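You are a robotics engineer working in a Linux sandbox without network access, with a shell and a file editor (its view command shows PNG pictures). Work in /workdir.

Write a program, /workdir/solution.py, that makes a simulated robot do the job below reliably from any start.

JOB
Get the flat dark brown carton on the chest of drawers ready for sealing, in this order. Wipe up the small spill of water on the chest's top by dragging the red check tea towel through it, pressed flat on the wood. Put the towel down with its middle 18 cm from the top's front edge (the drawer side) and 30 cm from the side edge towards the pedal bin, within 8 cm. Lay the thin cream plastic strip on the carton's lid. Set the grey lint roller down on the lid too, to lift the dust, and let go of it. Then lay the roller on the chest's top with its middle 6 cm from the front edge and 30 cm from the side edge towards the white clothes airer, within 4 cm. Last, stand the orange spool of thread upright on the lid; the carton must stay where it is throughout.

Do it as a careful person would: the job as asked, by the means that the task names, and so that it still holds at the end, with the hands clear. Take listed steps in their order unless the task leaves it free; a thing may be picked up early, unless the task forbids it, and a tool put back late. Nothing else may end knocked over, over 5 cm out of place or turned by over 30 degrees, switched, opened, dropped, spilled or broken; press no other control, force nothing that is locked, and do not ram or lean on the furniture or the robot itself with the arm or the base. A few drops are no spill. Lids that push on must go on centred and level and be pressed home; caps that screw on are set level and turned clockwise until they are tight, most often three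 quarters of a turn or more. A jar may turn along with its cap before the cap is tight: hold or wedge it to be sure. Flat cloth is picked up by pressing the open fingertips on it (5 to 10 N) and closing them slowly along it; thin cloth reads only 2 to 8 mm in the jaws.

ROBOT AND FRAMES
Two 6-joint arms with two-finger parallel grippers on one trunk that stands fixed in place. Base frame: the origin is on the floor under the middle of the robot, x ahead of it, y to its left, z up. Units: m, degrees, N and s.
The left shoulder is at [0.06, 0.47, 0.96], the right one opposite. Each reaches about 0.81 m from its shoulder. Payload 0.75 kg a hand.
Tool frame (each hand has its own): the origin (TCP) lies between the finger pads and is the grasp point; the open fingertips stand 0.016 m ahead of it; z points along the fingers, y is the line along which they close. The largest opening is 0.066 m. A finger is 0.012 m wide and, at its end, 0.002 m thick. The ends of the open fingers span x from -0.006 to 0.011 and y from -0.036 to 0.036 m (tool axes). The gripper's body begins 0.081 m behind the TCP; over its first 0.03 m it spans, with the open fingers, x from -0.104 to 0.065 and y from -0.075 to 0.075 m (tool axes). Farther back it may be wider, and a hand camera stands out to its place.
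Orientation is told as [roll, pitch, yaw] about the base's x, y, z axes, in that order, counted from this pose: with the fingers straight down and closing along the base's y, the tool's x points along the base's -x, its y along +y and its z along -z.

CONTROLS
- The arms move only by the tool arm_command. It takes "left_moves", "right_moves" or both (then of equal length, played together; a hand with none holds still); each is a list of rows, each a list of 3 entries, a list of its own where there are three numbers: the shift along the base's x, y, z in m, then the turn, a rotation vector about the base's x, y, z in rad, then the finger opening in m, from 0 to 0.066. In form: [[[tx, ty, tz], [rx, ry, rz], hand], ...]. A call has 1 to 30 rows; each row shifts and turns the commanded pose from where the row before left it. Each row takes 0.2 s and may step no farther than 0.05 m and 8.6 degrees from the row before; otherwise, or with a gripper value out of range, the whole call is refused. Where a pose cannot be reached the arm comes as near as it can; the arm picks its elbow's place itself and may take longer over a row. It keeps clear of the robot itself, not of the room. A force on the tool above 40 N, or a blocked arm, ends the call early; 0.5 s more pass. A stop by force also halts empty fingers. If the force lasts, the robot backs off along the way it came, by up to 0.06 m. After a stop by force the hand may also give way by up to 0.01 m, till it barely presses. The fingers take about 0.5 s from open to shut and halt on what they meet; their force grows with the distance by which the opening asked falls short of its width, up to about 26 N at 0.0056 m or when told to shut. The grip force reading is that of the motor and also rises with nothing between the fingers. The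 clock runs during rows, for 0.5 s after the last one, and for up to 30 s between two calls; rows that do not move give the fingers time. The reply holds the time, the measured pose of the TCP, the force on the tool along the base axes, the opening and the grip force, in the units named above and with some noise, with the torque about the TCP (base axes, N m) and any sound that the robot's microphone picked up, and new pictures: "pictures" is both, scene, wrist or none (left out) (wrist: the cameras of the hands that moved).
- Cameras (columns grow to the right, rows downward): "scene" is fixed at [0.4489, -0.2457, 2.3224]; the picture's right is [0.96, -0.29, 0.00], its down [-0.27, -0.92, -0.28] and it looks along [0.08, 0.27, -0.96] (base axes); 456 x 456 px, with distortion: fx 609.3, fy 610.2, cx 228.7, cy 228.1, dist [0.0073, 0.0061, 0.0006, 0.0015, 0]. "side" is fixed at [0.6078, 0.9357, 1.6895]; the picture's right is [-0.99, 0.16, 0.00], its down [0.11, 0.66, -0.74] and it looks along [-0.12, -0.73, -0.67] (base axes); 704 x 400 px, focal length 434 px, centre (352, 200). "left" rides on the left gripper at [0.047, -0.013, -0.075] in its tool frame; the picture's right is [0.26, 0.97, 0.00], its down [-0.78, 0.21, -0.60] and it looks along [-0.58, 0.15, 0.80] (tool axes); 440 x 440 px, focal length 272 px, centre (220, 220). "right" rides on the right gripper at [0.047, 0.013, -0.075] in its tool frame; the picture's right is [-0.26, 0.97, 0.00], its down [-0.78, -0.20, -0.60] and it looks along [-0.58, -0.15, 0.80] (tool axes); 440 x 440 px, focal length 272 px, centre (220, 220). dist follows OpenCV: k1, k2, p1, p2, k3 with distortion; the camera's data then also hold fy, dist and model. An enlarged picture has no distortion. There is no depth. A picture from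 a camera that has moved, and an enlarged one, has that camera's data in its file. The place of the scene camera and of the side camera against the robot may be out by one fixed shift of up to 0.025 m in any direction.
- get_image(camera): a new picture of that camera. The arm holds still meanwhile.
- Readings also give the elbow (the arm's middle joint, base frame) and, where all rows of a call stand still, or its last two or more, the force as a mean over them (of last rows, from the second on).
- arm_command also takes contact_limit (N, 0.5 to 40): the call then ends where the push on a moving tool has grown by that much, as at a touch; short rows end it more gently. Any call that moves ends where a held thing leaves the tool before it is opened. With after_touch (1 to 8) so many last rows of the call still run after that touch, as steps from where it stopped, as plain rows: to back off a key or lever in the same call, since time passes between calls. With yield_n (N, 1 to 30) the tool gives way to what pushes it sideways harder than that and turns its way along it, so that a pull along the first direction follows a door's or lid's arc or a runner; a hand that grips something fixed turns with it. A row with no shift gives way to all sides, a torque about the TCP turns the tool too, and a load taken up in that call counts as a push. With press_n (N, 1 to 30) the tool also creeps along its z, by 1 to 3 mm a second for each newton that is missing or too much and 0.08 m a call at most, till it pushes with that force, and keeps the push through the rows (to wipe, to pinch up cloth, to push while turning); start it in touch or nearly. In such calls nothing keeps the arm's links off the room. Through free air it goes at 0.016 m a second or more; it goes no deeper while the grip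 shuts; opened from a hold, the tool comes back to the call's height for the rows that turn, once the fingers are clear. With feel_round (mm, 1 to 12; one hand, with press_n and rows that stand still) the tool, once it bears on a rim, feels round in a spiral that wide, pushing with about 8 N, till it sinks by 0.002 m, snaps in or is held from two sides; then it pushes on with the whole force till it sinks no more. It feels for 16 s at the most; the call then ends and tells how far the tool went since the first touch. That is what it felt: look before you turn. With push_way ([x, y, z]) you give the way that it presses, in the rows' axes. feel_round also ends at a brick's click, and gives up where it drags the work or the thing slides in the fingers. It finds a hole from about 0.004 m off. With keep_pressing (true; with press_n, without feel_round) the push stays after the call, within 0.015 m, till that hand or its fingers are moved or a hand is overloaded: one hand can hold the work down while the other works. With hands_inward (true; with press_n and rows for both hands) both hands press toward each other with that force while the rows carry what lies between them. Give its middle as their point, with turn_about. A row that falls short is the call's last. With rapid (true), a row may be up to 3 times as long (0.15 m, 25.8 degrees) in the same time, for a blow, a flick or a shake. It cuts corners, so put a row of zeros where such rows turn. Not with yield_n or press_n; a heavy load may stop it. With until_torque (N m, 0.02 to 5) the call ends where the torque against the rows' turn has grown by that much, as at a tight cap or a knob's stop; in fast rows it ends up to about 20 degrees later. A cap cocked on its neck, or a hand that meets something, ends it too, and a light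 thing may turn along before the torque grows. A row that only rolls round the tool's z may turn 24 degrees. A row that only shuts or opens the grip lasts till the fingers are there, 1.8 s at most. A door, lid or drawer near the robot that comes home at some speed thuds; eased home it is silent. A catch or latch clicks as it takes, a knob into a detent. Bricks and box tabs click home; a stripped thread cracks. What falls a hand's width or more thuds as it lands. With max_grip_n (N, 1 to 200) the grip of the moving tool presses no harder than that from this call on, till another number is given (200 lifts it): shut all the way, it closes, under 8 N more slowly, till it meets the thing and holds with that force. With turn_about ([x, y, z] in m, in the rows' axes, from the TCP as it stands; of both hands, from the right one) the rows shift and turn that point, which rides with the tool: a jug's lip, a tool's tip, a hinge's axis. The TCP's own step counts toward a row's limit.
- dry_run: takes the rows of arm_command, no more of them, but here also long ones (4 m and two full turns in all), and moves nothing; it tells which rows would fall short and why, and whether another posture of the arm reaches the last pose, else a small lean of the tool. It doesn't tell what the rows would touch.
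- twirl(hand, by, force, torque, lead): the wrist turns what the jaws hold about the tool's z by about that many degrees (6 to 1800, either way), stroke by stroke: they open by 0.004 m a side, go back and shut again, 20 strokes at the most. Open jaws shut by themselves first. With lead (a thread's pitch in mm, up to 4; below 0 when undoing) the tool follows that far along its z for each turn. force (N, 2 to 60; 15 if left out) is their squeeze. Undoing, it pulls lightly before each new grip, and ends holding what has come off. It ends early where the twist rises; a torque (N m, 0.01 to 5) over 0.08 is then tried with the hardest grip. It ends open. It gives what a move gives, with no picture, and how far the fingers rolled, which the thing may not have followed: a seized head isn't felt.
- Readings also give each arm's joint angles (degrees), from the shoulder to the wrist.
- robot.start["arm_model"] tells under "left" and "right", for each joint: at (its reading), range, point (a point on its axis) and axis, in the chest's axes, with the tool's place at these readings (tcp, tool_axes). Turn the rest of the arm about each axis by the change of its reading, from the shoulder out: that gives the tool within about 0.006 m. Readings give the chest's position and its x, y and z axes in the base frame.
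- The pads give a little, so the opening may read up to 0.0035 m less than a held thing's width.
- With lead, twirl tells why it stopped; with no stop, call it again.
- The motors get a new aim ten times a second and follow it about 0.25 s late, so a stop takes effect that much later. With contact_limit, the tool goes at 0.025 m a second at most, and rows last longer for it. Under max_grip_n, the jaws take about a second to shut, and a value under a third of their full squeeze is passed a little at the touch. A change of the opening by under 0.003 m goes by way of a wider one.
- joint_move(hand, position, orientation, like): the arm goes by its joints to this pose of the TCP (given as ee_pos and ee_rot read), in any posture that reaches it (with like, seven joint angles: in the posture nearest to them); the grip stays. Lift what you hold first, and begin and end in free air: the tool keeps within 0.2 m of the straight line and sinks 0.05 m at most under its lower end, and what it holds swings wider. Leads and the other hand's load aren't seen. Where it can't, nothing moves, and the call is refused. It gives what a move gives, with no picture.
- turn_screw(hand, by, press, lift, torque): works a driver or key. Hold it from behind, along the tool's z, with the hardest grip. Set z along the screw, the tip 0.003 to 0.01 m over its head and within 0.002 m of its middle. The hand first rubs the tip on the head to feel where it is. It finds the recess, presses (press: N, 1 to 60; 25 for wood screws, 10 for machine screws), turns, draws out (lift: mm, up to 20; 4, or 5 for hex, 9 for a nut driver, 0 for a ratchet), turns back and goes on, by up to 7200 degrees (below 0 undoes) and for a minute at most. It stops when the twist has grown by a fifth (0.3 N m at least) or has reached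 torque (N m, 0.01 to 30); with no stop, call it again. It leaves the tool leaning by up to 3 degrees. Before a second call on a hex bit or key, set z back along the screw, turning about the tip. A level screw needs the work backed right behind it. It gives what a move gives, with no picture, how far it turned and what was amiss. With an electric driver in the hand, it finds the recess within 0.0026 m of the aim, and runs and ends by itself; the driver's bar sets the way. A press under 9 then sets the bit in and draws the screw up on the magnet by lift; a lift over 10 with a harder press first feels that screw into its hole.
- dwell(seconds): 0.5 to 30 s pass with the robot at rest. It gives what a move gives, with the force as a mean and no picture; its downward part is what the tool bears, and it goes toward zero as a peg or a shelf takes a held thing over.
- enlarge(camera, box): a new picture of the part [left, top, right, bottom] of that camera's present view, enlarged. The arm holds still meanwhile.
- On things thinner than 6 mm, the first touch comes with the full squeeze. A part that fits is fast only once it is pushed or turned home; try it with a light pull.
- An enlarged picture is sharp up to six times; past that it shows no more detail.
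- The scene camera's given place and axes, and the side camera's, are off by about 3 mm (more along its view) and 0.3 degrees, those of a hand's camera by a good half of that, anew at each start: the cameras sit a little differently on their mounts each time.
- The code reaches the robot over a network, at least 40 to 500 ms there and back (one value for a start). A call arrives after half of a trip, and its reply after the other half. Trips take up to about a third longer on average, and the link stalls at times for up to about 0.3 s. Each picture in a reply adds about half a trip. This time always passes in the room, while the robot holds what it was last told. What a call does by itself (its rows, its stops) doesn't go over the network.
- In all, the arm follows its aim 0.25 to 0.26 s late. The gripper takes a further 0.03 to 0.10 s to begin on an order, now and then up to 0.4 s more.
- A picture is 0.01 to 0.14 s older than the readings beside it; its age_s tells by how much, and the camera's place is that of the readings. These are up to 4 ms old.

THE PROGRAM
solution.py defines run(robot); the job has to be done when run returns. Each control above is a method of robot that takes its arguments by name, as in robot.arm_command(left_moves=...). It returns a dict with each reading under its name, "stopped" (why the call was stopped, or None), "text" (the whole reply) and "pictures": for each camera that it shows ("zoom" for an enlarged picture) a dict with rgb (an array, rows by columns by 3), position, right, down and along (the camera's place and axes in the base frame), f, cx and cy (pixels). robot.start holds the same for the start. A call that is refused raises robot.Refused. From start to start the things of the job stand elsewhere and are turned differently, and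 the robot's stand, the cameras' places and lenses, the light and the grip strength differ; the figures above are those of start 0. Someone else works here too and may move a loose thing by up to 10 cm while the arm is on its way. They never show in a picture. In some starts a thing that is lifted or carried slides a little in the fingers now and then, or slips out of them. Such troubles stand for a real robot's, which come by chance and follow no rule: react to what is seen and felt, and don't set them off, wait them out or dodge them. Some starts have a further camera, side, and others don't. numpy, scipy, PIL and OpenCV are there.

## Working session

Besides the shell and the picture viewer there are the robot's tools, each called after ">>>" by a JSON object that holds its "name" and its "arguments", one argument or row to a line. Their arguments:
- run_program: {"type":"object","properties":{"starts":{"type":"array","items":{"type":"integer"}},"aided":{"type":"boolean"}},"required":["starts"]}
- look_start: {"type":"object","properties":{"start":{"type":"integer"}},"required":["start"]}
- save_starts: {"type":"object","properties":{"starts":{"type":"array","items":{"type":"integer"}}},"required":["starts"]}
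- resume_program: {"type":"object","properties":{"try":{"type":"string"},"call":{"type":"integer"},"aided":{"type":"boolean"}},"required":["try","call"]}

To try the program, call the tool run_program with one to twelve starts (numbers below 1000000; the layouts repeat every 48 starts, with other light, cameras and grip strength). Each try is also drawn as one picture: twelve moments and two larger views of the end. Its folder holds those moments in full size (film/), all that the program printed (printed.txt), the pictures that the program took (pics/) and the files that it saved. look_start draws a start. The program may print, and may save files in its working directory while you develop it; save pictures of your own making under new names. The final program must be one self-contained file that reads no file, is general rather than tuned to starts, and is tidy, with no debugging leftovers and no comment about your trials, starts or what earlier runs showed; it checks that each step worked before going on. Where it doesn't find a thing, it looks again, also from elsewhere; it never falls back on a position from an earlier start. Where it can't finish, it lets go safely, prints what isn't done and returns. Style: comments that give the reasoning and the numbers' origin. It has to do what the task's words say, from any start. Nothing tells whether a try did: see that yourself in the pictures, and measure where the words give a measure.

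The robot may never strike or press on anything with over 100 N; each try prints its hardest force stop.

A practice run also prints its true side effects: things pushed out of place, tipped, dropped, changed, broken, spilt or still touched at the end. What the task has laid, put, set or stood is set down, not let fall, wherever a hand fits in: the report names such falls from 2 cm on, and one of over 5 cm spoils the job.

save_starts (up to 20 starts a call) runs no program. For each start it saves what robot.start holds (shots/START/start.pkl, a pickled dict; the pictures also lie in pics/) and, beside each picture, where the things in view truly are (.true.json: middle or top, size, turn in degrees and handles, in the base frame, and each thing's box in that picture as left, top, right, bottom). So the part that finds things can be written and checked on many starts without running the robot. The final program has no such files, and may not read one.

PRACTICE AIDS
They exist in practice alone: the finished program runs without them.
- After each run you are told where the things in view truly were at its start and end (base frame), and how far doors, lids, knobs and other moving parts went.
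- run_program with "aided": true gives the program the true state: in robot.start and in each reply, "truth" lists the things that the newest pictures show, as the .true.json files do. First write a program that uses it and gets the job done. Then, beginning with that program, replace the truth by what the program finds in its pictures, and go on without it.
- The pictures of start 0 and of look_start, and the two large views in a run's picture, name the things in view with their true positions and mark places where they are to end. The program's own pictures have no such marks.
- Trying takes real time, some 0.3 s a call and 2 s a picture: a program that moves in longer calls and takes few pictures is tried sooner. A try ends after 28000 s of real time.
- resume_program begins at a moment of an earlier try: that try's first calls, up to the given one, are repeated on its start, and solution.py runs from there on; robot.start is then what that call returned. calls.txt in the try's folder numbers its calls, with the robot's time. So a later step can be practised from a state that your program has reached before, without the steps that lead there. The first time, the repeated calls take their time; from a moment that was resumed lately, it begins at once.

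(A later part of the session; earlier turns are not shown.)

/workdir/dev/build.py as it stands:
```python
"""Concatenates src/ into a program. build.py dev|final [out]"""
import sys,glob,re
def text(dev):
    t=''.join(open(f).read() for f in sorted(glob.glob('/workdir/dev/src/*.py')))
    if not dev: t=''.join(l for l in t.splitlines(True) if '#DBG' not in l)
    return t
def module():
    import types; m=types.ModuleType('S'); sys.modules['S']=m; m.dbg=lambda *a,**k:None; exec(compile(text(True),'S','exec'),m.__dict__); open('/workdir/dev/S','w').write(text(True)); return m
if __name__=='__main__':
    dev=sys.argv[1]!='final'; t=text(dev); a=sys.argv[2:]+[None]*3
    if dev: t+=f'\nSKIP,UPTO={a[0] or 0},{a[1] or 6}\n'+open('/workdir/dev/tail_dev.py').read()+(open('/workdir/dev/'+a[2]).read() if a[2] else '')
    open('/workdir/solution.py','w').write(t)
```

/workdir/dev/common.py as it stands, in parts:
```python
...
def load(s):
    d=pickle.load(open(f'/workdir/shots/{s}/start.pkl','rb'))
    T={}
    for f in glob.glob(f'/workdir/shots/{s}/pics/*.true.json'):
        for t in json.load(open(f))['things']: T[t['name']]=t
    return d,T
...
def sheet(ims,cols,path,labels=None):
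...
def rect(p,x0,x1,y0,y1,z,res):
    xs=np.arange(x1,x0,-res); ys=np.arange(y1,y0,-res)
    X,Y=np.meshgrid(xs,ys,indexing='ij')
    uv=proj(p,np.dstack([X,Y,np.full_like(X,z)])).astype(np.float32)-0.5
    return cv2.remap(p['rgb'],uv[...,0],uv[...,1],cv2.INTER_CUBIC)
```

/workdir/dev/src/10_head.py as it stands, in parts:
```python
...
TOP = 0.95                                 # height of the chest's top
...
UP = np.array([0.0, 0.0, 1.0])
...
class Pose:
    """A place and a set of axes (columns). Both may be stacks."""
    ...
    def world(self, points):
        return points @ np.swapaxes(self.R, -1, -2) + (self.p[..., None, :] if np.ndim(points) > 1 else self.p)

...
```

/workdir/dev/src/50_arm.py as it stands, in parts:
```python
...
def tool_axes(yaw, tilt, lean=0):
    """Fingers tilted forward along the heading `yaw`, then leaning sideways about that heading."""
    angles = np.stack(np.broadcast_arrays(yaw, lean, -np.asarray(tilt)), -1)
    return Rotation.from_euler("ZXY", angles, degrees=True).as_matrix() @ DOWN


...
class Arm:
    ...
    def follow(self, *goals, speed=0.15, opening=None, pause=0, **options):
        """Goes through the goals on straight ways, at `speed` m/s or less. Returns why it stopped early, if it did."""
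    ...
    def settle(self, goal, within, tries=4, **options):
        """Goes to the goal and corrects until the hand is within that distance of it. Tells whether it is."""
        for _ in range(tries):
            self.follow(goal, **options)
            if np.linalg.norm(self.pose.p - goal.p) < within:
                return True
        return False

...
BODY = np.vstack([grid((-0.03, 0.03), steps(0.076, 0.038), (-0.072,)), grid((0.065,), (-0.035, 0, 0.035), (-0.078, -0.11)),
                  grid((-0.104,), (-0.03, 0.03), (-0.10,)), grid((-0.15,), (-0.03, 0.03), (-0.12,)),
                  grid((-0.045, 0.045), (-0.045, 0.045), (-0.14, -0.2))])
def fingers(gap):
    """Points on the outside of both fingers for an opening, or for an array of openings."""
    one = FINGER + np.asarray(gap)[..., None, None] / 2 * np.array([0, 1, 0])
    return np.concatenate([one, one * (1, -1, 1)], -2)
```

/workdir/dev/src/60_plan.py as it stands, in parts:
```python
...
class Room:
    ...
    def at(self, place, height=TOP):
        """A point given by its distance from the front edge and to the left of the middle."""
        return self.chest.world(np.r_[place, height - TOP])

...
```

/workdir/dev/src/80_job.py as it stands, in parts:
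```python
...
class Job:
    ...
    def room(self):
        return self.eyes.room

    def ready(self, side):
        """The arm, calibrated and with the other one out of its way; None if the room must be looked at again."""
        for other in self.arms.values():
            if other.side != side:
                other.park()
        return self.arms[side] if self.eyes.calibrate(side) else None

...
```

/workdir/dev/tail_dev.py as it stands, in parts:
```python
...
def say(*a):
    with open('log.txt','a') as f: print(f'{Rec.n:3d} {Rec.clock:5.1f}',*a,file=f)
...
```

View /workdir/v/t.png

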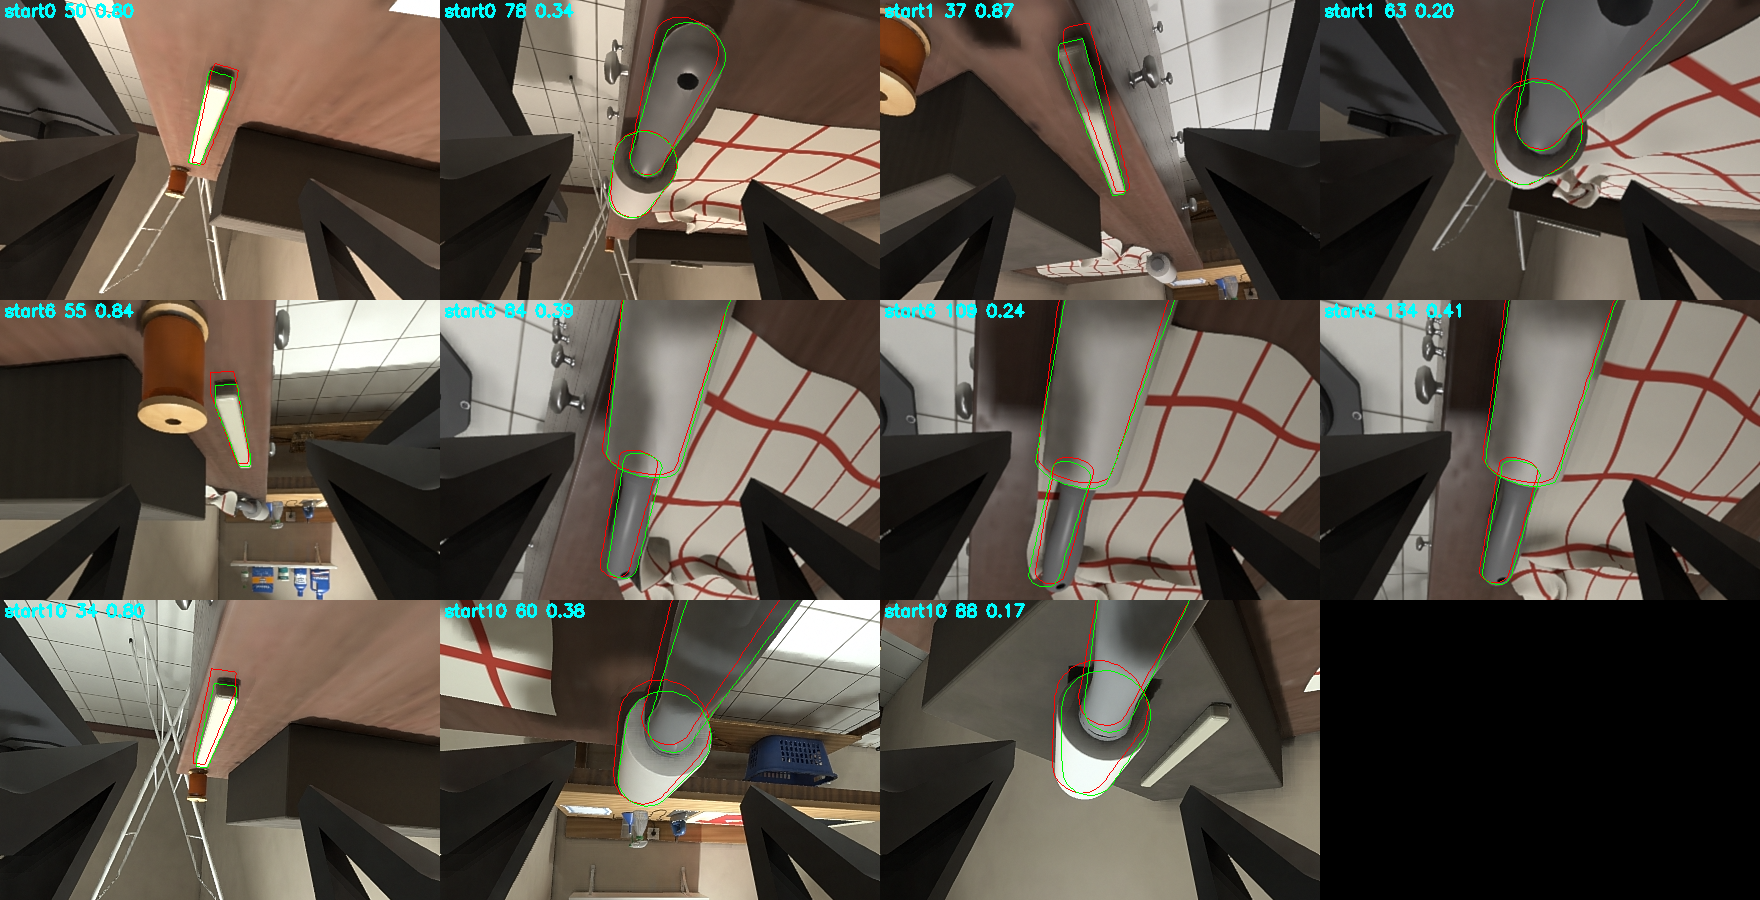

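```bash
cd /workdir/dev; python - <<'EOF'
from common import *
for s in range(36):
    d,T=load(s); O=np.array(T['chest of drawers top']['top'])-[0.223,0,0]
    f=lambda n:(f"{(np.array(T[n]['centre'])-O)[0]*1000:4.0f} {(np.array(T[n]['centre'])-O)[1]*1000:4.0f} y{T[n]['yaw']:4.0f}" if n in T else '   -   ')
    print(f'{s:2d} O {O[0]:.2f} {O[1]:5.2f} | car',f('brown carton'),'| strip',f('plastic strip'),'| rol',f('lint roller'),'| sp',f('thread spool')[:9],'side' if 'side' in d['pictures'] else '')
EOF
cat t_plan.py
```

```text
 0 O 0.35  0.20 | car  250 -260 y 180 | strip   44 -185 y  86 | rol   19  286 y -91 | sp   14 -356 side
 1 O 0.35  0.10 | car  250 -260 y 180 | strip   25 -263 y  79 | rol   78  249 y -91 | sp   86 -385 side
 2 O 0.35  0.10 | car  251 -241 y  -4 | strip   25 -240 y  90 | rol   77  268 y -88 | sp   20 -362 side
 3 O 0.30 -0.25 | car  250 -260 y-180 | strip   25 -240 y  90 | rol   52  274 y -81 | sp   27 -383 side
 4 O 0.30  0.15 | car  250 -260 y 180 | strip   18 -213 y -99 | rol   42  253 y -84 | sp   16 -364 side
 5 O 0.30  0.25 | car  250 -260 y 180 | strip   21 -176 y  97 | rol   43  319 y  97 | sp   30 -378 side
 6 O 0.45  0.15 | car  250 -260 y 180 | strip   25 -240 y  90 | rol   36  214 y 101 | sp   40 -370 side
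 7 O 0.40  0.05 | car  250 -260 y 180 | strip   11 -200 y -85 | rol   34  221 y 100 | sp   31 -319 side
 8 O 0.35  0.10 | car  250 -260 y 180 | strip   38 -195 y -86 | rol   77  286 y -89 | sp   17 -369 side
 9 O 0.35  0.20 | car  250 -260 y 180 | strip   22 -295 y -90 | rol   61  190 y-102 | sp  158 -383 side
10 O 0.40  0.35 | car  250 -260 y 180 | strip   17 -211 y  94 | rol   33  302 y  89 | sp   28 -359 side
11 O 0.40  0.05 | car  249 -273 y 176 | strip   20 -140 y -79 | rol   47  180 y -94 | sp   26 -381 side
12 O 0.35  0.15 | car  232 -294 y   0 | strip   23 -211 y  95 | rol   70  225 y  96 | sp   13 -361 side
13 O 0.35 -0.30 | car  250 -260 y-180 | strip    7 -271 y -88 | rol   77  315 y -95 | sp   70 -387 side
14 O 0.40  0.15 | car  250 -260 y 180 | strip    9 -195 y  91 | rol   72  224 y  86 | sp   30 -359 side
15 O 0.35  0.20 | car  250 -260 y 180 | strip   23 -190 y  72 | rol   37  298 y  89 | sp   16 -351 side
16 O 0.40  0.05 | car  250 -260 y-180 | strip   25 -240 y  90 | rol   53  228 y  93 | sp   20 -356 side
17 O 0.40  0.15 | car  250 -260 y 180 | strip   39 -210 y -93 | rol   50  232 y 112 | sp   39 -345 side
18 O 0.35  0.10 | car  251 -302 y   7 | strip   25 -240 y  90 | rol   36  313 y  80 | sp   23 -356 side
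19 O 0.35  0.20 | car  241 -241 y-177 | strip   25 -240 y  90 | rol   38  242 y -90 | sp   15 -375 side
20 O 0.30  0.25 | car  250 -260 y 180 | strip   25 -240 y  90 | rol   57  196 y -89 | sp   18 -367 side
21 O 0.40  0.15 | car  250 -260 y 180 | strip   25 -240 y  90 | rol   64  320 y  99 | sp   13 -362 side
22 O 0.35  0.20 | car  250 -260 y 180 | strip    9 -240 y  85 | rol   41  303 y 110 | sp   40 -370 side
23 O 0.35  0.10 | car  250 -260 y 180 | strip   35 -238 y -98 | rol   53  219 y -90 | sp   40 -370 side
24 O 0.35  0.20 | car  250 -260 y 180 | strip   25 -240 y  90 | rol   74  285 y  96 | sp   10 -378 side
25 O 0.40  0.05 | car  250 -296 y 167 | strip   25 -240 y  90 | rol   61  226 y 105 | sp   12 -381 side
26 O 0.35  0.10 | car  250 -260 y 180 | strip   13 -199 y  92 | rol   50  250 y  90 | sp  101 -389 side
27 O 0.35 -0.30 | car  250 -260 y-180 | strip   25 -240 y  90 | rol   43  298 y 112 | sp   32 -384 side
28 O 0.35  0.20 | car  250 -260 y 180 | strip   25 -240 y  90 | rol   33  265 y  78 | sp   15 -358 side
29 O 0.30  0.05 | car  248 -288 y-169 | strip   25 -240 y  90 | rol   43  312 y 106 | sp   16 -379 side
30 O 0.30  0.25 | car  250 -260 y 180 | strip   21 -228 y -78 | rol   53  255 y  94 | sp   29 -366 side
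31 O 0.40  0.15 | car  250 -260 y 180 | strip   31 -258 y  77 | rol   32  203 y -81 | sp   40 -370 side
32 O 0.30  0.05 | car  254 -327 y  -1 | strip   25 -240 y  90 | rol   53  205 y 106 | sp   25 -368 side
33 O 0.35  0.10 | car  252 -285 y-177 | strip   29 -235 y  87 | rol   45  319 y 105 | sp   35 -376 side
34 O 0.35  0.10 | car  250 -260 y 180 | strip   27 -230 y -93 | rol   72  317 y -95 | sp   36 -358 side
35 O 0.40  0.20 | car  249 -290 y-179 | strip   23 -198 y  96 | rol   59  259 y -91 | sp   17 -352 side
from common import *; import build,time,sys; S=build.module()
def room_of(T):
    O=np.array(T['chest of drawers top']['top'])-[0.223,0,0]; r=S.Room(S.flat(*O,0))
    P=lambda n:S.flat(*T[n]['centre'],T[n]['yaw'])
    r.carton=P('brown carton'); r.things={S.STRIP:P('plastic strip'),S.ROLLER:P('lint roller'),S.SPOOL:S.SPOOL.resting(0,*T['thread spool']['centre'][:2],0.95,0)}
    f=r.sheet.flat; r.towel=(f[...,0]>0.085)&(f[...,0]<0.385)&(f[...,1]>-0.07)&(f[...,1]<0.35)
    return r
def say(r,k,p):
    if p is None: return f'{k.name}: NONE'
    h=r.things[k]@p.grip; g=p.target@p.grip; z=h.R[:,2]; t=r.chest.local(p.target.p)
    return f"{k.name[:3]} {p.side[0]} c{p.cost:2.0f} g{p.gap*1000:.0f} x{p.grip.p[0]*1000:.0f} t{np.degrees(np.arccos(-z[2])):.0f} l{abs(np.degrees(np.arcsin(h.R[2,1]))):.0f} r{S.Posture(p.side,h).reach*100:.0f}/{S.Posture(p.side,g).reach*100:.0f} >{t[0]*100:.0f},{t[1]*100:.0f},{p.target.yaw:.0f}"
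def do(r,k,sp,o):
    p=S.plan_move(r,k,sp)
    if p is None or p.cost-sp.cost.min()>22:
        q=S.plan_move(r,k,S.with_sequel(k,r.relay_spots(k),sp))
        if q and (p is None or q.cost+6<p.cost):
            o.append('RELAY '+say(r,k,q)); r.things[k]=q.target; p=S.plan_move(r,k,sp)
    o.append(say(r,k,p)); r.things[k]=p.target
if __name__=='__main__':
  for s in (range(36) if len(sys.argv)<2 else map(int,sys.argv[1:])):
    d,T=load(s); t=time.time(); r=room_of(T); o=[]
    rs=S.with_sequel(S.ROLLER,r.lid_spots(S.ROLLER),r.goal_spots())
    pr=S.plan_move(r,S.ROLLER,rs)
    sp=r.lid_spots(S.STRIP)
    if pr: sp=sp.plus(S.cramp(np.min([S.box_distance(sp.poses.world(S.skin(S.STRIP)),*b).min(-1) for b in S.boxes_of(S.ROLLER,pr.target)],0),0.04))
    do(r,S.STRIP,sp,o)
    do(r,S.ROLLER,S.with_sequel(S.ROLLER,r.lid_spots(S.ROLLER),r.goal_spots()),o)
    do(r,S.ROLLER,r.goal_spots(),o); do(r,S.SPOOL,r.lid_spots(S.SPOOL),o)
    print(s,' | '.join(o),f'{time.time()-t:.0f}s',flush=True)
```

```bash
cd /workdir/runs; sed -n '/ 31  56.5 drag/,/ 44 /p' 011_start2/log.txt | cut -c1-130 | head -16; ls 011_start2/pics | head -30; cd ../dev; python - <<'EOF'
from common import *
ims=[];L=[]
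for run in ['011_start2','011_start9','011_start1','011_start6','011_start10','008_start0']:
    log=pickle.load(open(f'/workdir/runs/{run}/log.pkl','rb')); k=0
    for name,n,T,r in log:
        if name=='get_image' and 20<n<50:
            O=np.array(T['chest of drawers top']['top'])-[0.223,0,0]
            ims.append(rect(r['pictures']['scene'],O[0]-0.03,O[0]+0.47,O[1]-0.3,O[1]+0.43,0.95,0.0018)); L.append(f'{run[4:]} {n}')
sheet(ims,4,'../v/t.png',L)
EOF
```

```text
 31  56.5 drag left [130 118]y-60t15r0.48 [112 117]y-60t10r0.48
 32  63.3     mv l 9 [101 162 180] e[-7 6 3] 0.4d F [-15, 7, -10] g 0.0658 r0.543    
 33  65.7     mv l 5 [122 137 107] e[4 -1 3] 0.6d F [1, -1, 6] g 0.0607 r0.521    
 34  67.4     mv l 5 [129 119 37] e[-1 1 0] 0.4d F [2, 0, 6] g 0.0607 r0.499    
 35  68.6     mv l 3 [131 117 25] e[1 -1 7] 0.9d F [10, -3, 18] g 0.0605 r0.495    
 36  70.2     mv l 5 [131 117 25]  F [0, 3, 10] g 0.0602 r0.495 7   
 37  79.2     mv l 12 [131 115 25]  F [5, -3, 14] g 0.0031 r0.494 7   
 37  79.2   pinch 0.0031
 38  80.2     mv l 2 [115 120 24] e[2 4 -1] 0.3d F [-4, 3, 6] g 0.0024 r0.497 5   
 39  80.9     mv l 1 [110 121 27] e[-5 1 -10] 1.7d F [-15, 9, -4] g 0.0022 r0.499    
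 40  82.3     mv l 4 [110 121 27]  F [-6, 5, 1] g 0.0449 r0.500    
 41  83.3     mv l 2 [111 120 50] e[1 -1 -7] 0.6d F [-10, 7, -5] g 0.0449 r0.513    
 42  84.9     mv l 5 [102 136 194] e[-1 -2 7] 0.7d F [-20, 9, -14] g 0.0449 r0.581    
 43  87.1     mv l 8 [-233 84 197] e[3 -4 -3] 0.7d F [3, -10, 3] g 0.0661 r0.488    
 45  87.1   find roller 0.41 err[-3 -1 -1] 1deg tilt126
 46  87.1   find spool 0.60 err[-3 -0 0] tilt0
000_left.json
000_left.png
000_right.json
000_right.png
000_scene.json
000_scene.png
000_side.json
000_side.png
004_scene.json
004_scene.png
005_zoom.json
005_zoom.png
006_zoom.json
006_zoom.png
007_zoom.json
007_zoom.png
008_zoom.json
008_zoom.png
010_left.json
010_left.png
010_scene.json
010_scene.png
011_left.json
011_left.png
011_scene.json
011_scene.png
012_left.json
012_left.png
012_scene.json
012_scene.png
```

View /workdir/v/t.png

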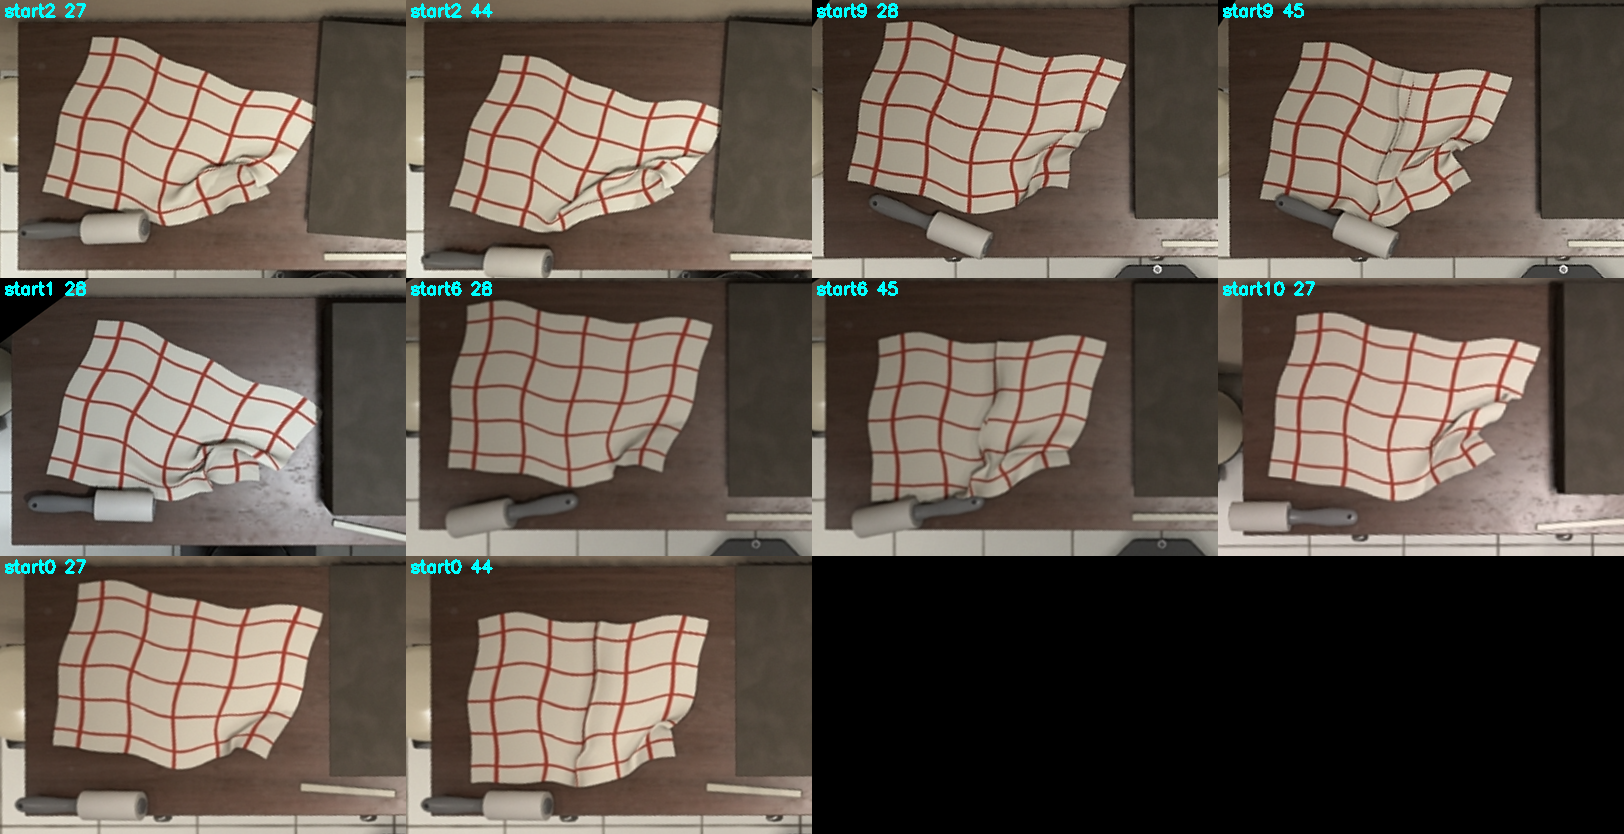

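```bash
cd /workdir/dev; cat > x_shape.py <<'EOF'
def _wipe(s):
    arm=s.ready('right'); room=s.room
    for tilt,lean,flip,gap in ((0,0,0,.04),(40,0,0,.04),(50,0,0,.04),(57,0,0,.04),(64,0,0,.04),(72,0,0,.04),(55,15,0,.04),(55,-15,0,.04),(0,25,0,.066),(0,40,0,.066),(-25,0,0,.04)):
        p=room.at((0.22,0.1) if tilt>0 else (0.15,0.02),TOP+0.09); R=tool_axes(35,tilt,lean)
        if tilt<0: p=room.at((0.07,-0.03),TOP+0.09); R=tool_axes(35,tilt,0)
        arm.settle(Pose(p,R),0.006,2,opening=gap)
        arm.follow(Pose(p-0.025*UP,R),speed=0.05)
        st=arm.follow(Pose(p-0.09*UP,R),speed=0.025,contact_limit=5,pictures='scene')
        h=arm.pose; low=lambda P:(h.world(P)[:,2].min()-TOP)*1000
        say('TOUCH',tilt,lean,f'z{(h.p[2]-TOP)*1000:.1f} real tilt {np.degrees(np.arccos(-h.R[2,2])):.1f} fingers {low(fingers(gap)):.1f} body {low(BODY):.1f}',np.round(arm.reply['right_ft_torque'],2),bool(st))
        arm.follow(Pose(p+0.02*UP,R))
Job.wipe=_wipe
EOF
python build.py dev 0 1 x_shape.py; sed -n '/ 60 123/,/ 69 /p' ../runs/011_start10/log.txt | cut -c1-140
```

```text
 60 123.9     mv l 7 [44 253 79] e[3 -3 -10] 1.5d F [19, -1, 2] g 0.066 r0.464   IN[3 2 72]t0y89 
 60 123.9   hover roller 0.38 moved [-5 10 0] err[-5 8 -1] 1deg tilt0
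 61 125.5     mv l 3 [35 277 78] e[-1 0 0] 0.7d F [19, 0, 2] g 0.066 r0.452   IN[19 -6 55]t0y89 
 62 126.8     mv l 3 [30 302 59] e[-2 1 5] 1.0d F [12, 0, 3] g 0.066 r0.439   IN[23 -8 23]t0y89 
 63 127.8     mv l 1 [30 304 60] e[-2 2 6] 0.9d F [-3, 1, 1] g 0.066 r0.439   IN[24 -8 22]t0y89 
 64 128.8     mv l 1 [31 301 53] e[-1 -0 -1] 0.4d F [-14, -1, -4] g 0.066 r0.439   IN[18 -6 19]t0y89 
 65 130.1     mv l 3 [33 317 39] e[4 -2 3] 0.4d F [2, 0, 7] g 0.066 r0.437   IN[20 -2 -1]t0y89 
 66 131.0     mv l 1 [30 320 35] e[1 1 -1] 0.2d F [2, -1, 5] g 0.066 r0.435   IN[18 -4 -7]t0y89 
 67 132.2     mv l 2 [28 330 26] e[-0 -0 1] 0.2d F [3, 0, 7] g 0.066 r0.431   IN[19 -6 -20]t0y89 
 67 132.2   at off(tool) [-0 0 -1] [33 302 26]y89.0 t0
 68 134.4     mv l 5 [29 330 25]  F [4, -1, 6] g 0.0498 r0.431   IN[18 -4 -21]t1y89 
 69 135.3     mv l 1 [28 330 25]  F [3, -1, 6] g 0.0498 r0.431   IN[19 -3 -21]t1y89 
```

>>> {"name": "run_program", "arguments": {
  "starts": [3],
  "aided": true
}}

```text
start 3: the program ran to its end; ended at 110 s after 62 calls; force stops 0; side effects: none; picture: runs/012_start3/film.png
truly, at the start (base frame, m): red check tea towel middle [0.582, -0.148, 0.951]; chest of drawers top top [0.523, -0.25, 0.95], turned -90.0 degrees; plastic strip middle [0.325, -0.49, 0.956], turned 90.0 degrees; brown carton middle [0.55, -0.51, 0.987], turned -180.0 degrees; lint roller middle [0.352, 0.024, 0.976], turned -81.0 degrees; thread spool middle [0.327, -0.633, 0.971], turned 23.0 degrees; top chest drawer middle [0.456, -0.25, 0.81], slid to 0.0 (shut 0.0, open 0.343)
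truly, at the end (base frame, m): red check tea towel middle [0.58, -0.149, 0.951]; chest of drawers top top [0.523, -0.25, 0.95], turned -90.0 degrees; plastic strip middle [0.325, -0.49, 0.956], turned 90.0 degrees; brown carton middle [0.55, -0.51, 0.987], turned -180.0 degrees; lint roller middle [0.352, 0.024, 0.976], turned -81.0 degrees; thread spool middle [0.327, -0.633, 0.971], turned 23.0 degrees; top chest drawer middle [0.456, -0.25, 0.81], slid to 0.0 (shut 0.0, open 0.343)
truly, parts that move: top chest drawer slides from 0 (shut) to 343 (open) mm: 0 at the start, 0 to 0 on the way, 0 at the end; second chest drawer slides from 0 (shut) to 343 (open) mm: 0 at the start, 0 to 0 on the way, 0 at the end
All done.
```

```bash
cd /workdir/runs; grep TOUCH 012_start3/log.txt; tail -2 012_start3/log.txt
```

```text
 13  30.0 TOUCH 0 0 z14.5 real tilt 0.1 fingers -1.5 body 86.4 [ 0.14 -0.38  0.01] True
 18  38.1 TOUCH 40 0 z51.7 real tilt 41.2 fingers 35.6 body 67.5 [ 0.13 -0.33  0.08] True
 22  43.8 TOUCH 50 0 z58.1 real tilt 51.0 fingers 43.2 body 56.4 [ 0.16 -0.29  0.04] True
 27  52.6 TOUCH 57 0 z13.4 real tilt 55.6 fingers -0.6 body 3.8 [ 0.01 -0.39 -0.02] True
 32  61.6 TOUCH 64 0 z24.1 real tilt 64.9 fingers 11.5 body -2.4 [-0.07  0.35 -0.02] True
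 37  69.8 TOUCH 72 0 z38.5 real tilt 72.6 fingers 27.7 body -0.3 [-0.15  0.24  0.  ] True
 41  75.4 TOUCH 55 15 z83.2 real tilt 66.4 fingers 69.1 body 51.7 [ 0.07 -0.05  0.28] True
 46  83.2 TOUCH 55 -15 z23.8 real tilt 58.5 fingers 5.9 body 3.4 [-0.1  -0.04 -0.33] True
 51  92.2 TOUCH 0 25 z28.1 real tilt 24.9 fingers -1.1 body 61.4 [-0.02 -0.33 -0.11] True
 56  99.8 TOUCH 0 40 z35.8 real tilt 40.3 fingers 1.0 body 41.5 [ 0.2  -0.25 -0.2 ] True
 61 108.8 TOUCH -25 0 z25.0 real tilt 23.7 fingers 7.9 body 74.4 [ 0.14 -0.34  0.01] True
 62 110.3 done stand the spool on the lid
 62 110.3 end real168 cpu11
```

```bash
cd /workdir/dev; python - <<'EOF'
from common import *
ims=[];L=[]
for run,ns in [('011_start1',(5,30,4,61)),('011_start9',(5,30,4)),('011_start10',(83,)),('011_start6',(4,)),('011_start2',(45,)),('008_start0',(4,)),('011_start7',(4,))]:
    log=pickle.load(open(f'/workdir/runs/{run}/log.pkl','rb'))
    for name,n,T,r in log:
        if name=='enlarge' and n in ns: ims.append(cv2.resize(r['pictures']['zoom']['rgb'],(400,400))); L.append(f'{run[4:]} {n}')
sheet(ims,4,'../v/t.png',L)
EOF
```

```text
(no output)
```

View /workdir/v/t.png

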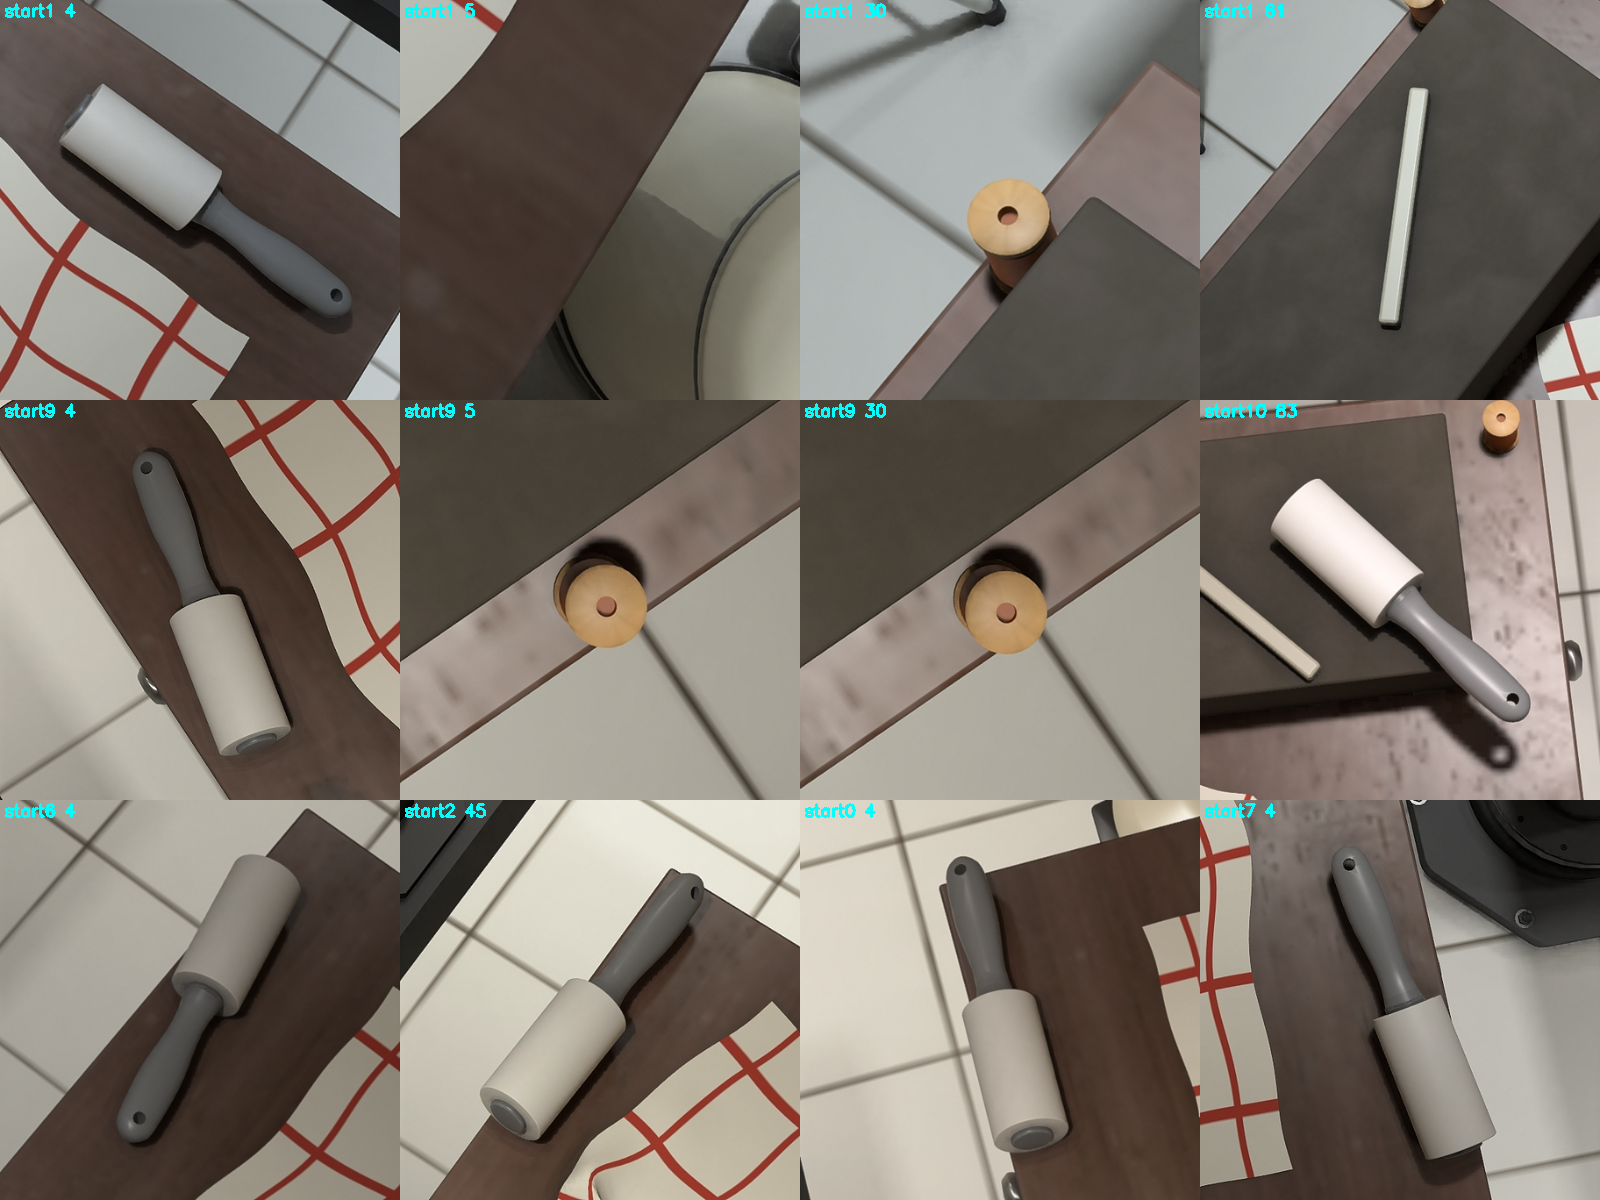

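```bash
cd /workdir/dev; wc -l src/*; cat src/10_head.py src/20_view.py
```

```text
   96 src/10_head.py
  114 src/20_view.py
  198 src/30_things.py
  195 src/50_arm.py
   90 src/55_calib.py
  230 src/60_plan.py
  126 src/70_eyes.py
  269 src/80_job.py
 1318 total
"""Gets the carton on the chest of drawers ready for sealing.

All places are in the base frame as the scene camera sees it. That camera may be shifted, and the
hands are not quite where their motors say, so each hand first finds its true pose in this frame
by looking at the towel's check pattern. The hand camera has a last look before every grasp, and
the scene camera checks every step. Units: m, degrees, N.
"""
from dataclasses import dataclass

import cv2
import numpy as np
from scipy import ndimage, optimize
from scipy.spatial.transform import Rotation

# ------------------------------------------------------------------ the things and the job
# Sizes are those of the things themselves, measured on rectified pictures.
TOP = 0.95                                 # height of the chest's top
CHEST = np.array([0.446, 0.80])            # its depth and width; the wall is right behind it
CARTON = np.array([0.36, 0.19, 0.075])
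LID = TOP + CARTON[2]

# From the job: (from the front edge, to the left of the top's middle). The pedal bin stands on the
# left and the airer on the right, so 0.30 m from their side edges is 0.10 m off the middle.
TOWEL_GOAL, TOWEL_WITHIN = np.array([0.18, CHEST[1] / 2 - 0.30]), 0.08
ROLLER_GOAL, ROLLER_WITHIN = np.array([0.06, 0.30 - CHEST[1] / 2]), 0.04

UP = np.array([0.0, 0.0, 1.0])


class GiveUp(Exception):
    """The job cannot be finished; the text says why."""


def turn_z(yaw):
    """Rotation matrix (or a stack of them) about the vertical."""
    return Rotation.from_rotvec(np.radians(yaw)[..., None] * UP).as_matrix()


def unit(v):
    return v / np.linalg.norm(v, axis=-1, keepdims=True)


def grid(*axes):
    """All combinations of the axes' values, one per row."""
    return np.stack(np.meshgrid(*axes, indexing="ij"), -1).reshape(-1, len(axes))


def steps(half, step):
    """Values from -half to half, with 0 among them."""
    count = round(half / step)
    return np.arange(-count, count + 1) * step


def ramp(x, low, high):
    """0 at low, 1 at high, straight between them."""
    return np.clip((x - low) / (high - low), 0, 1)


@dataclass
class Pose:
    """A place and a set of axes (columns). Both may be stacks."""
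    p: np.ndarray
    R: np.ndarray

    def __matmul__(self, other):
        return Pose(self.p + (self.R @ other.p[..., None])[..., 0], self.R @ other.R)

    def __getitem__(self, index):
        return Pose(self.p[index], self.R[index])

    def inverse(self):
        back = np.swapaxes(self.R, -1, -2)
        return Pose(-(back @ self.p[..., None])[..., 0], back)

    def world(self, points):
        return points @ np.swapaxes(self.R, -1, -2) + (self.p[..., None, :] if np.ndim(points) > 1 else self.p)

    def local(self, points):
        return (points - self.p) @ self.R

    def shifted(self, by):
        return Pose(self.p + by, self.R)

    def twisted(self, twist):
        """Turned about its own origin by twist[:3] (rad) and shifted by twist[3:]."""
        return Pose(self.p + twist[3:], Rotation.from_rotvec(twist[:3]).as_matrix() @ self.R)

    @property
    def yaw(self):
        return np.degrees(np.arctan2(self.R[..., 1, 0], self.R[..., 0, 0]))


def flat(x, y, z, yaw):
    """The pose (or poses) of something that lies level."""
    return Pose(np.stack(np.broadcast_arrays(x, y, z), -1).astype(float), turn_z(np.asarray(yaw, float)))


# ------------------------------------------------------------------ pictures
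LIGHT, RED, WARM = 0, 1, 2


class View:
    """One picture with its camera.

    Colours are logarithms, so that a camera's gain and cast are mere offsets: LIGHT is green,
    RED is red + blue - 2 green, WARM is red - blue. RED hardly changes with shadow or glare: it
    is 0.09 higher on the wood and over 0.25 higher on the towel's lines than on anything pale.
    """

    def __init__(self, picture, move=None):
        self.camera = Pose(np.array(picture["position"], float),
                           np.array([picture[k] for k in ("right", "down", "along")], float).T)
        if move is not None:
            self.camera = move @ self.camera
        self.focal = picture["f"]
        self.lens = np.array([[self.focal, 0, picture["cx"] - 0.5],
                              [0, picture.get("fy") or self.focal, picture["cy"] - 0.5], [0, 0, 1]])
        rgb = picture["rgb"].astype(np.float32)
        if picture.get("dist") is not None:
            rgb = cv2.undistort(rgb, self.lens, np.array(picture["dist"], float))
        # The blur and the 6 grey levels keep the grain of dark pixels from ruling the logarithm.
        r, g, b = cv2.split(np.log(blur(rgb, 0.7) + 6))
        self.colour = np.dstack([g, r + b - 2 * g, r - b])
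        self.shape = g.shape

    def pixels(self, points):
        matrix = self.lens @ self.camera.R.T
        matrix = np.c_[matrix, -matrix @ self.camera.p].astype(np.float32)
        seen = cv2.transform(np.asarray(points, np.float32).reshape(-1, 1, 3), matrix)
        return (seen[..., :2] / np.maximum(seen[..., 2:], 0.01)).reshape(np.shape(points)[:-1] + (2,))

    def sample(self, image, points):
        """The values that an image of this view has at points in space; 0 outside the picture."""
        return read(image, self.pixels(points))


def read(image, pixels):
    """Bilinear samples of an image at an array of (column, row)."""
    at = pixels.reshape(-1, 2).astype(np.float32)
    # cv2.remap takes less than 32767 places a side, so they are folded into rows.
    folded = np.resize(at, (len(at) // 1024 + 1, 1024, 2))
    values = cv2.remap(np.asarray(image, np.float32), folded, None, cv2.INTER_LINEAR)
    return values.reshape((-1,) + image.shape[2:])[:len(at)].reshape(pixels.shape[:-1] + image.shape[2:])


def blur(image, sigma):
    return cv2.GaussianBlur(np.asarray(image, np.float32), (0, 0), sigma)


def disc(radius):
    return cv2.getStructuringElement(cv2.MORPH_ELLIPSE, (2 * int(round(radius)) + 1,) * 2)


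def grow(mask, radius):
    return cv2.dilate(mask.astype(np.uint8), disc(radius)) > 0


def biggest(mask):
    labels, count = ndimage.label(mask)
    return labels == 1 + np.argmax(np.bincount(labels.ravel(), minlength=2)[1:])


class Sheet:
    """A grid of square cells over a level rectangle, given in the axes of a pose."""

    def __init__(self, frame, low, high, cell):
        self.frame, self.low, self.cell = frame, np.array(low, float), cell
        along, across = (np.arange(a, b + cell / 2, cell) for a, b in zip(low, high))
        self.flat = grid(along, across).reshape(len(along), len(across), 2)

    def points(self, height):
        return self.frame.world(np.dstack([self.flat, np.full(self.flat.shape[:2], height - self.frame.p[2])]))

    def sample(self, image, points):
        return read(image, (self.frame.local(points)[..., 1::-1] - self.low[::-1]) / self.cell)


def rectangle_rim(size, count):
    """Points round a level rectangle about the origin, and their outward normals."""
    points, normals = [], []
    for normal in ([1, 0], [-1, 0], [0, 1], [0, -1]):
        along = np.linspace(-0.48, 0.48, count)[:, None] * np.abs(normal[::-1])
        points.append((np.array(normal) / 2 + along) * size[:2])
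        normals.append(np.tile(normal, (count, 1)))
    return (np.pad(np.vstack(a).astype(float), ((0, 0), (0, 1))) for a in (points, normals))


def find_chest(picture):
    """The chest's frame (origin at the middle of the top's front edge, x to the back, y to the left)
    and the move that puts the scene camera at its true height above the top. None if not seen."""
    view = View(picture)
    wood = ramp(view.colour[..., RED] - np.median(view.colour[..., RED]), -0.1, 0.15)
    rim, normal = rectangle_rim(CHEST, 40)

    def contrast(guess, width):
        top = flat(guess[..., 0], guess[..., 1], TOP + guess[..., 2], guess[..., 3])
        return np.mean(view.sample(wood, top.world(rim - width * normal))
                       - view.sample(wood, top.world(rim + width * normal)), -1)

    # The robot faces the chest from within reach; the search narrows with the width of the probe.
    guesses = grid(0.6 + steps(0.24, 0.02), steps(0.7, 0.02), [0], steps(6, 6))
    best = guesses[np.argmax(contrast(guesses, 0.02))]
    for width in (0.012, 0.006, 0.003, 0.002):
        guesses = best + grid(*[steps(width * 1.5, width / 2)] * 2, steps(width * 2, width), steps(200 * width, 100 * width))
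        best = guesses[np.argmax(contrast(guesses, width))]
    if contrast(best, 0.004) < 0.1:
        return None
    middle = flat(best[0], best[1], TOP, best[3])
    return middle.shifted(-middle.R[:, 0] * CHEST[0] / 2), flat(0, 0, -best[2], 0)
```

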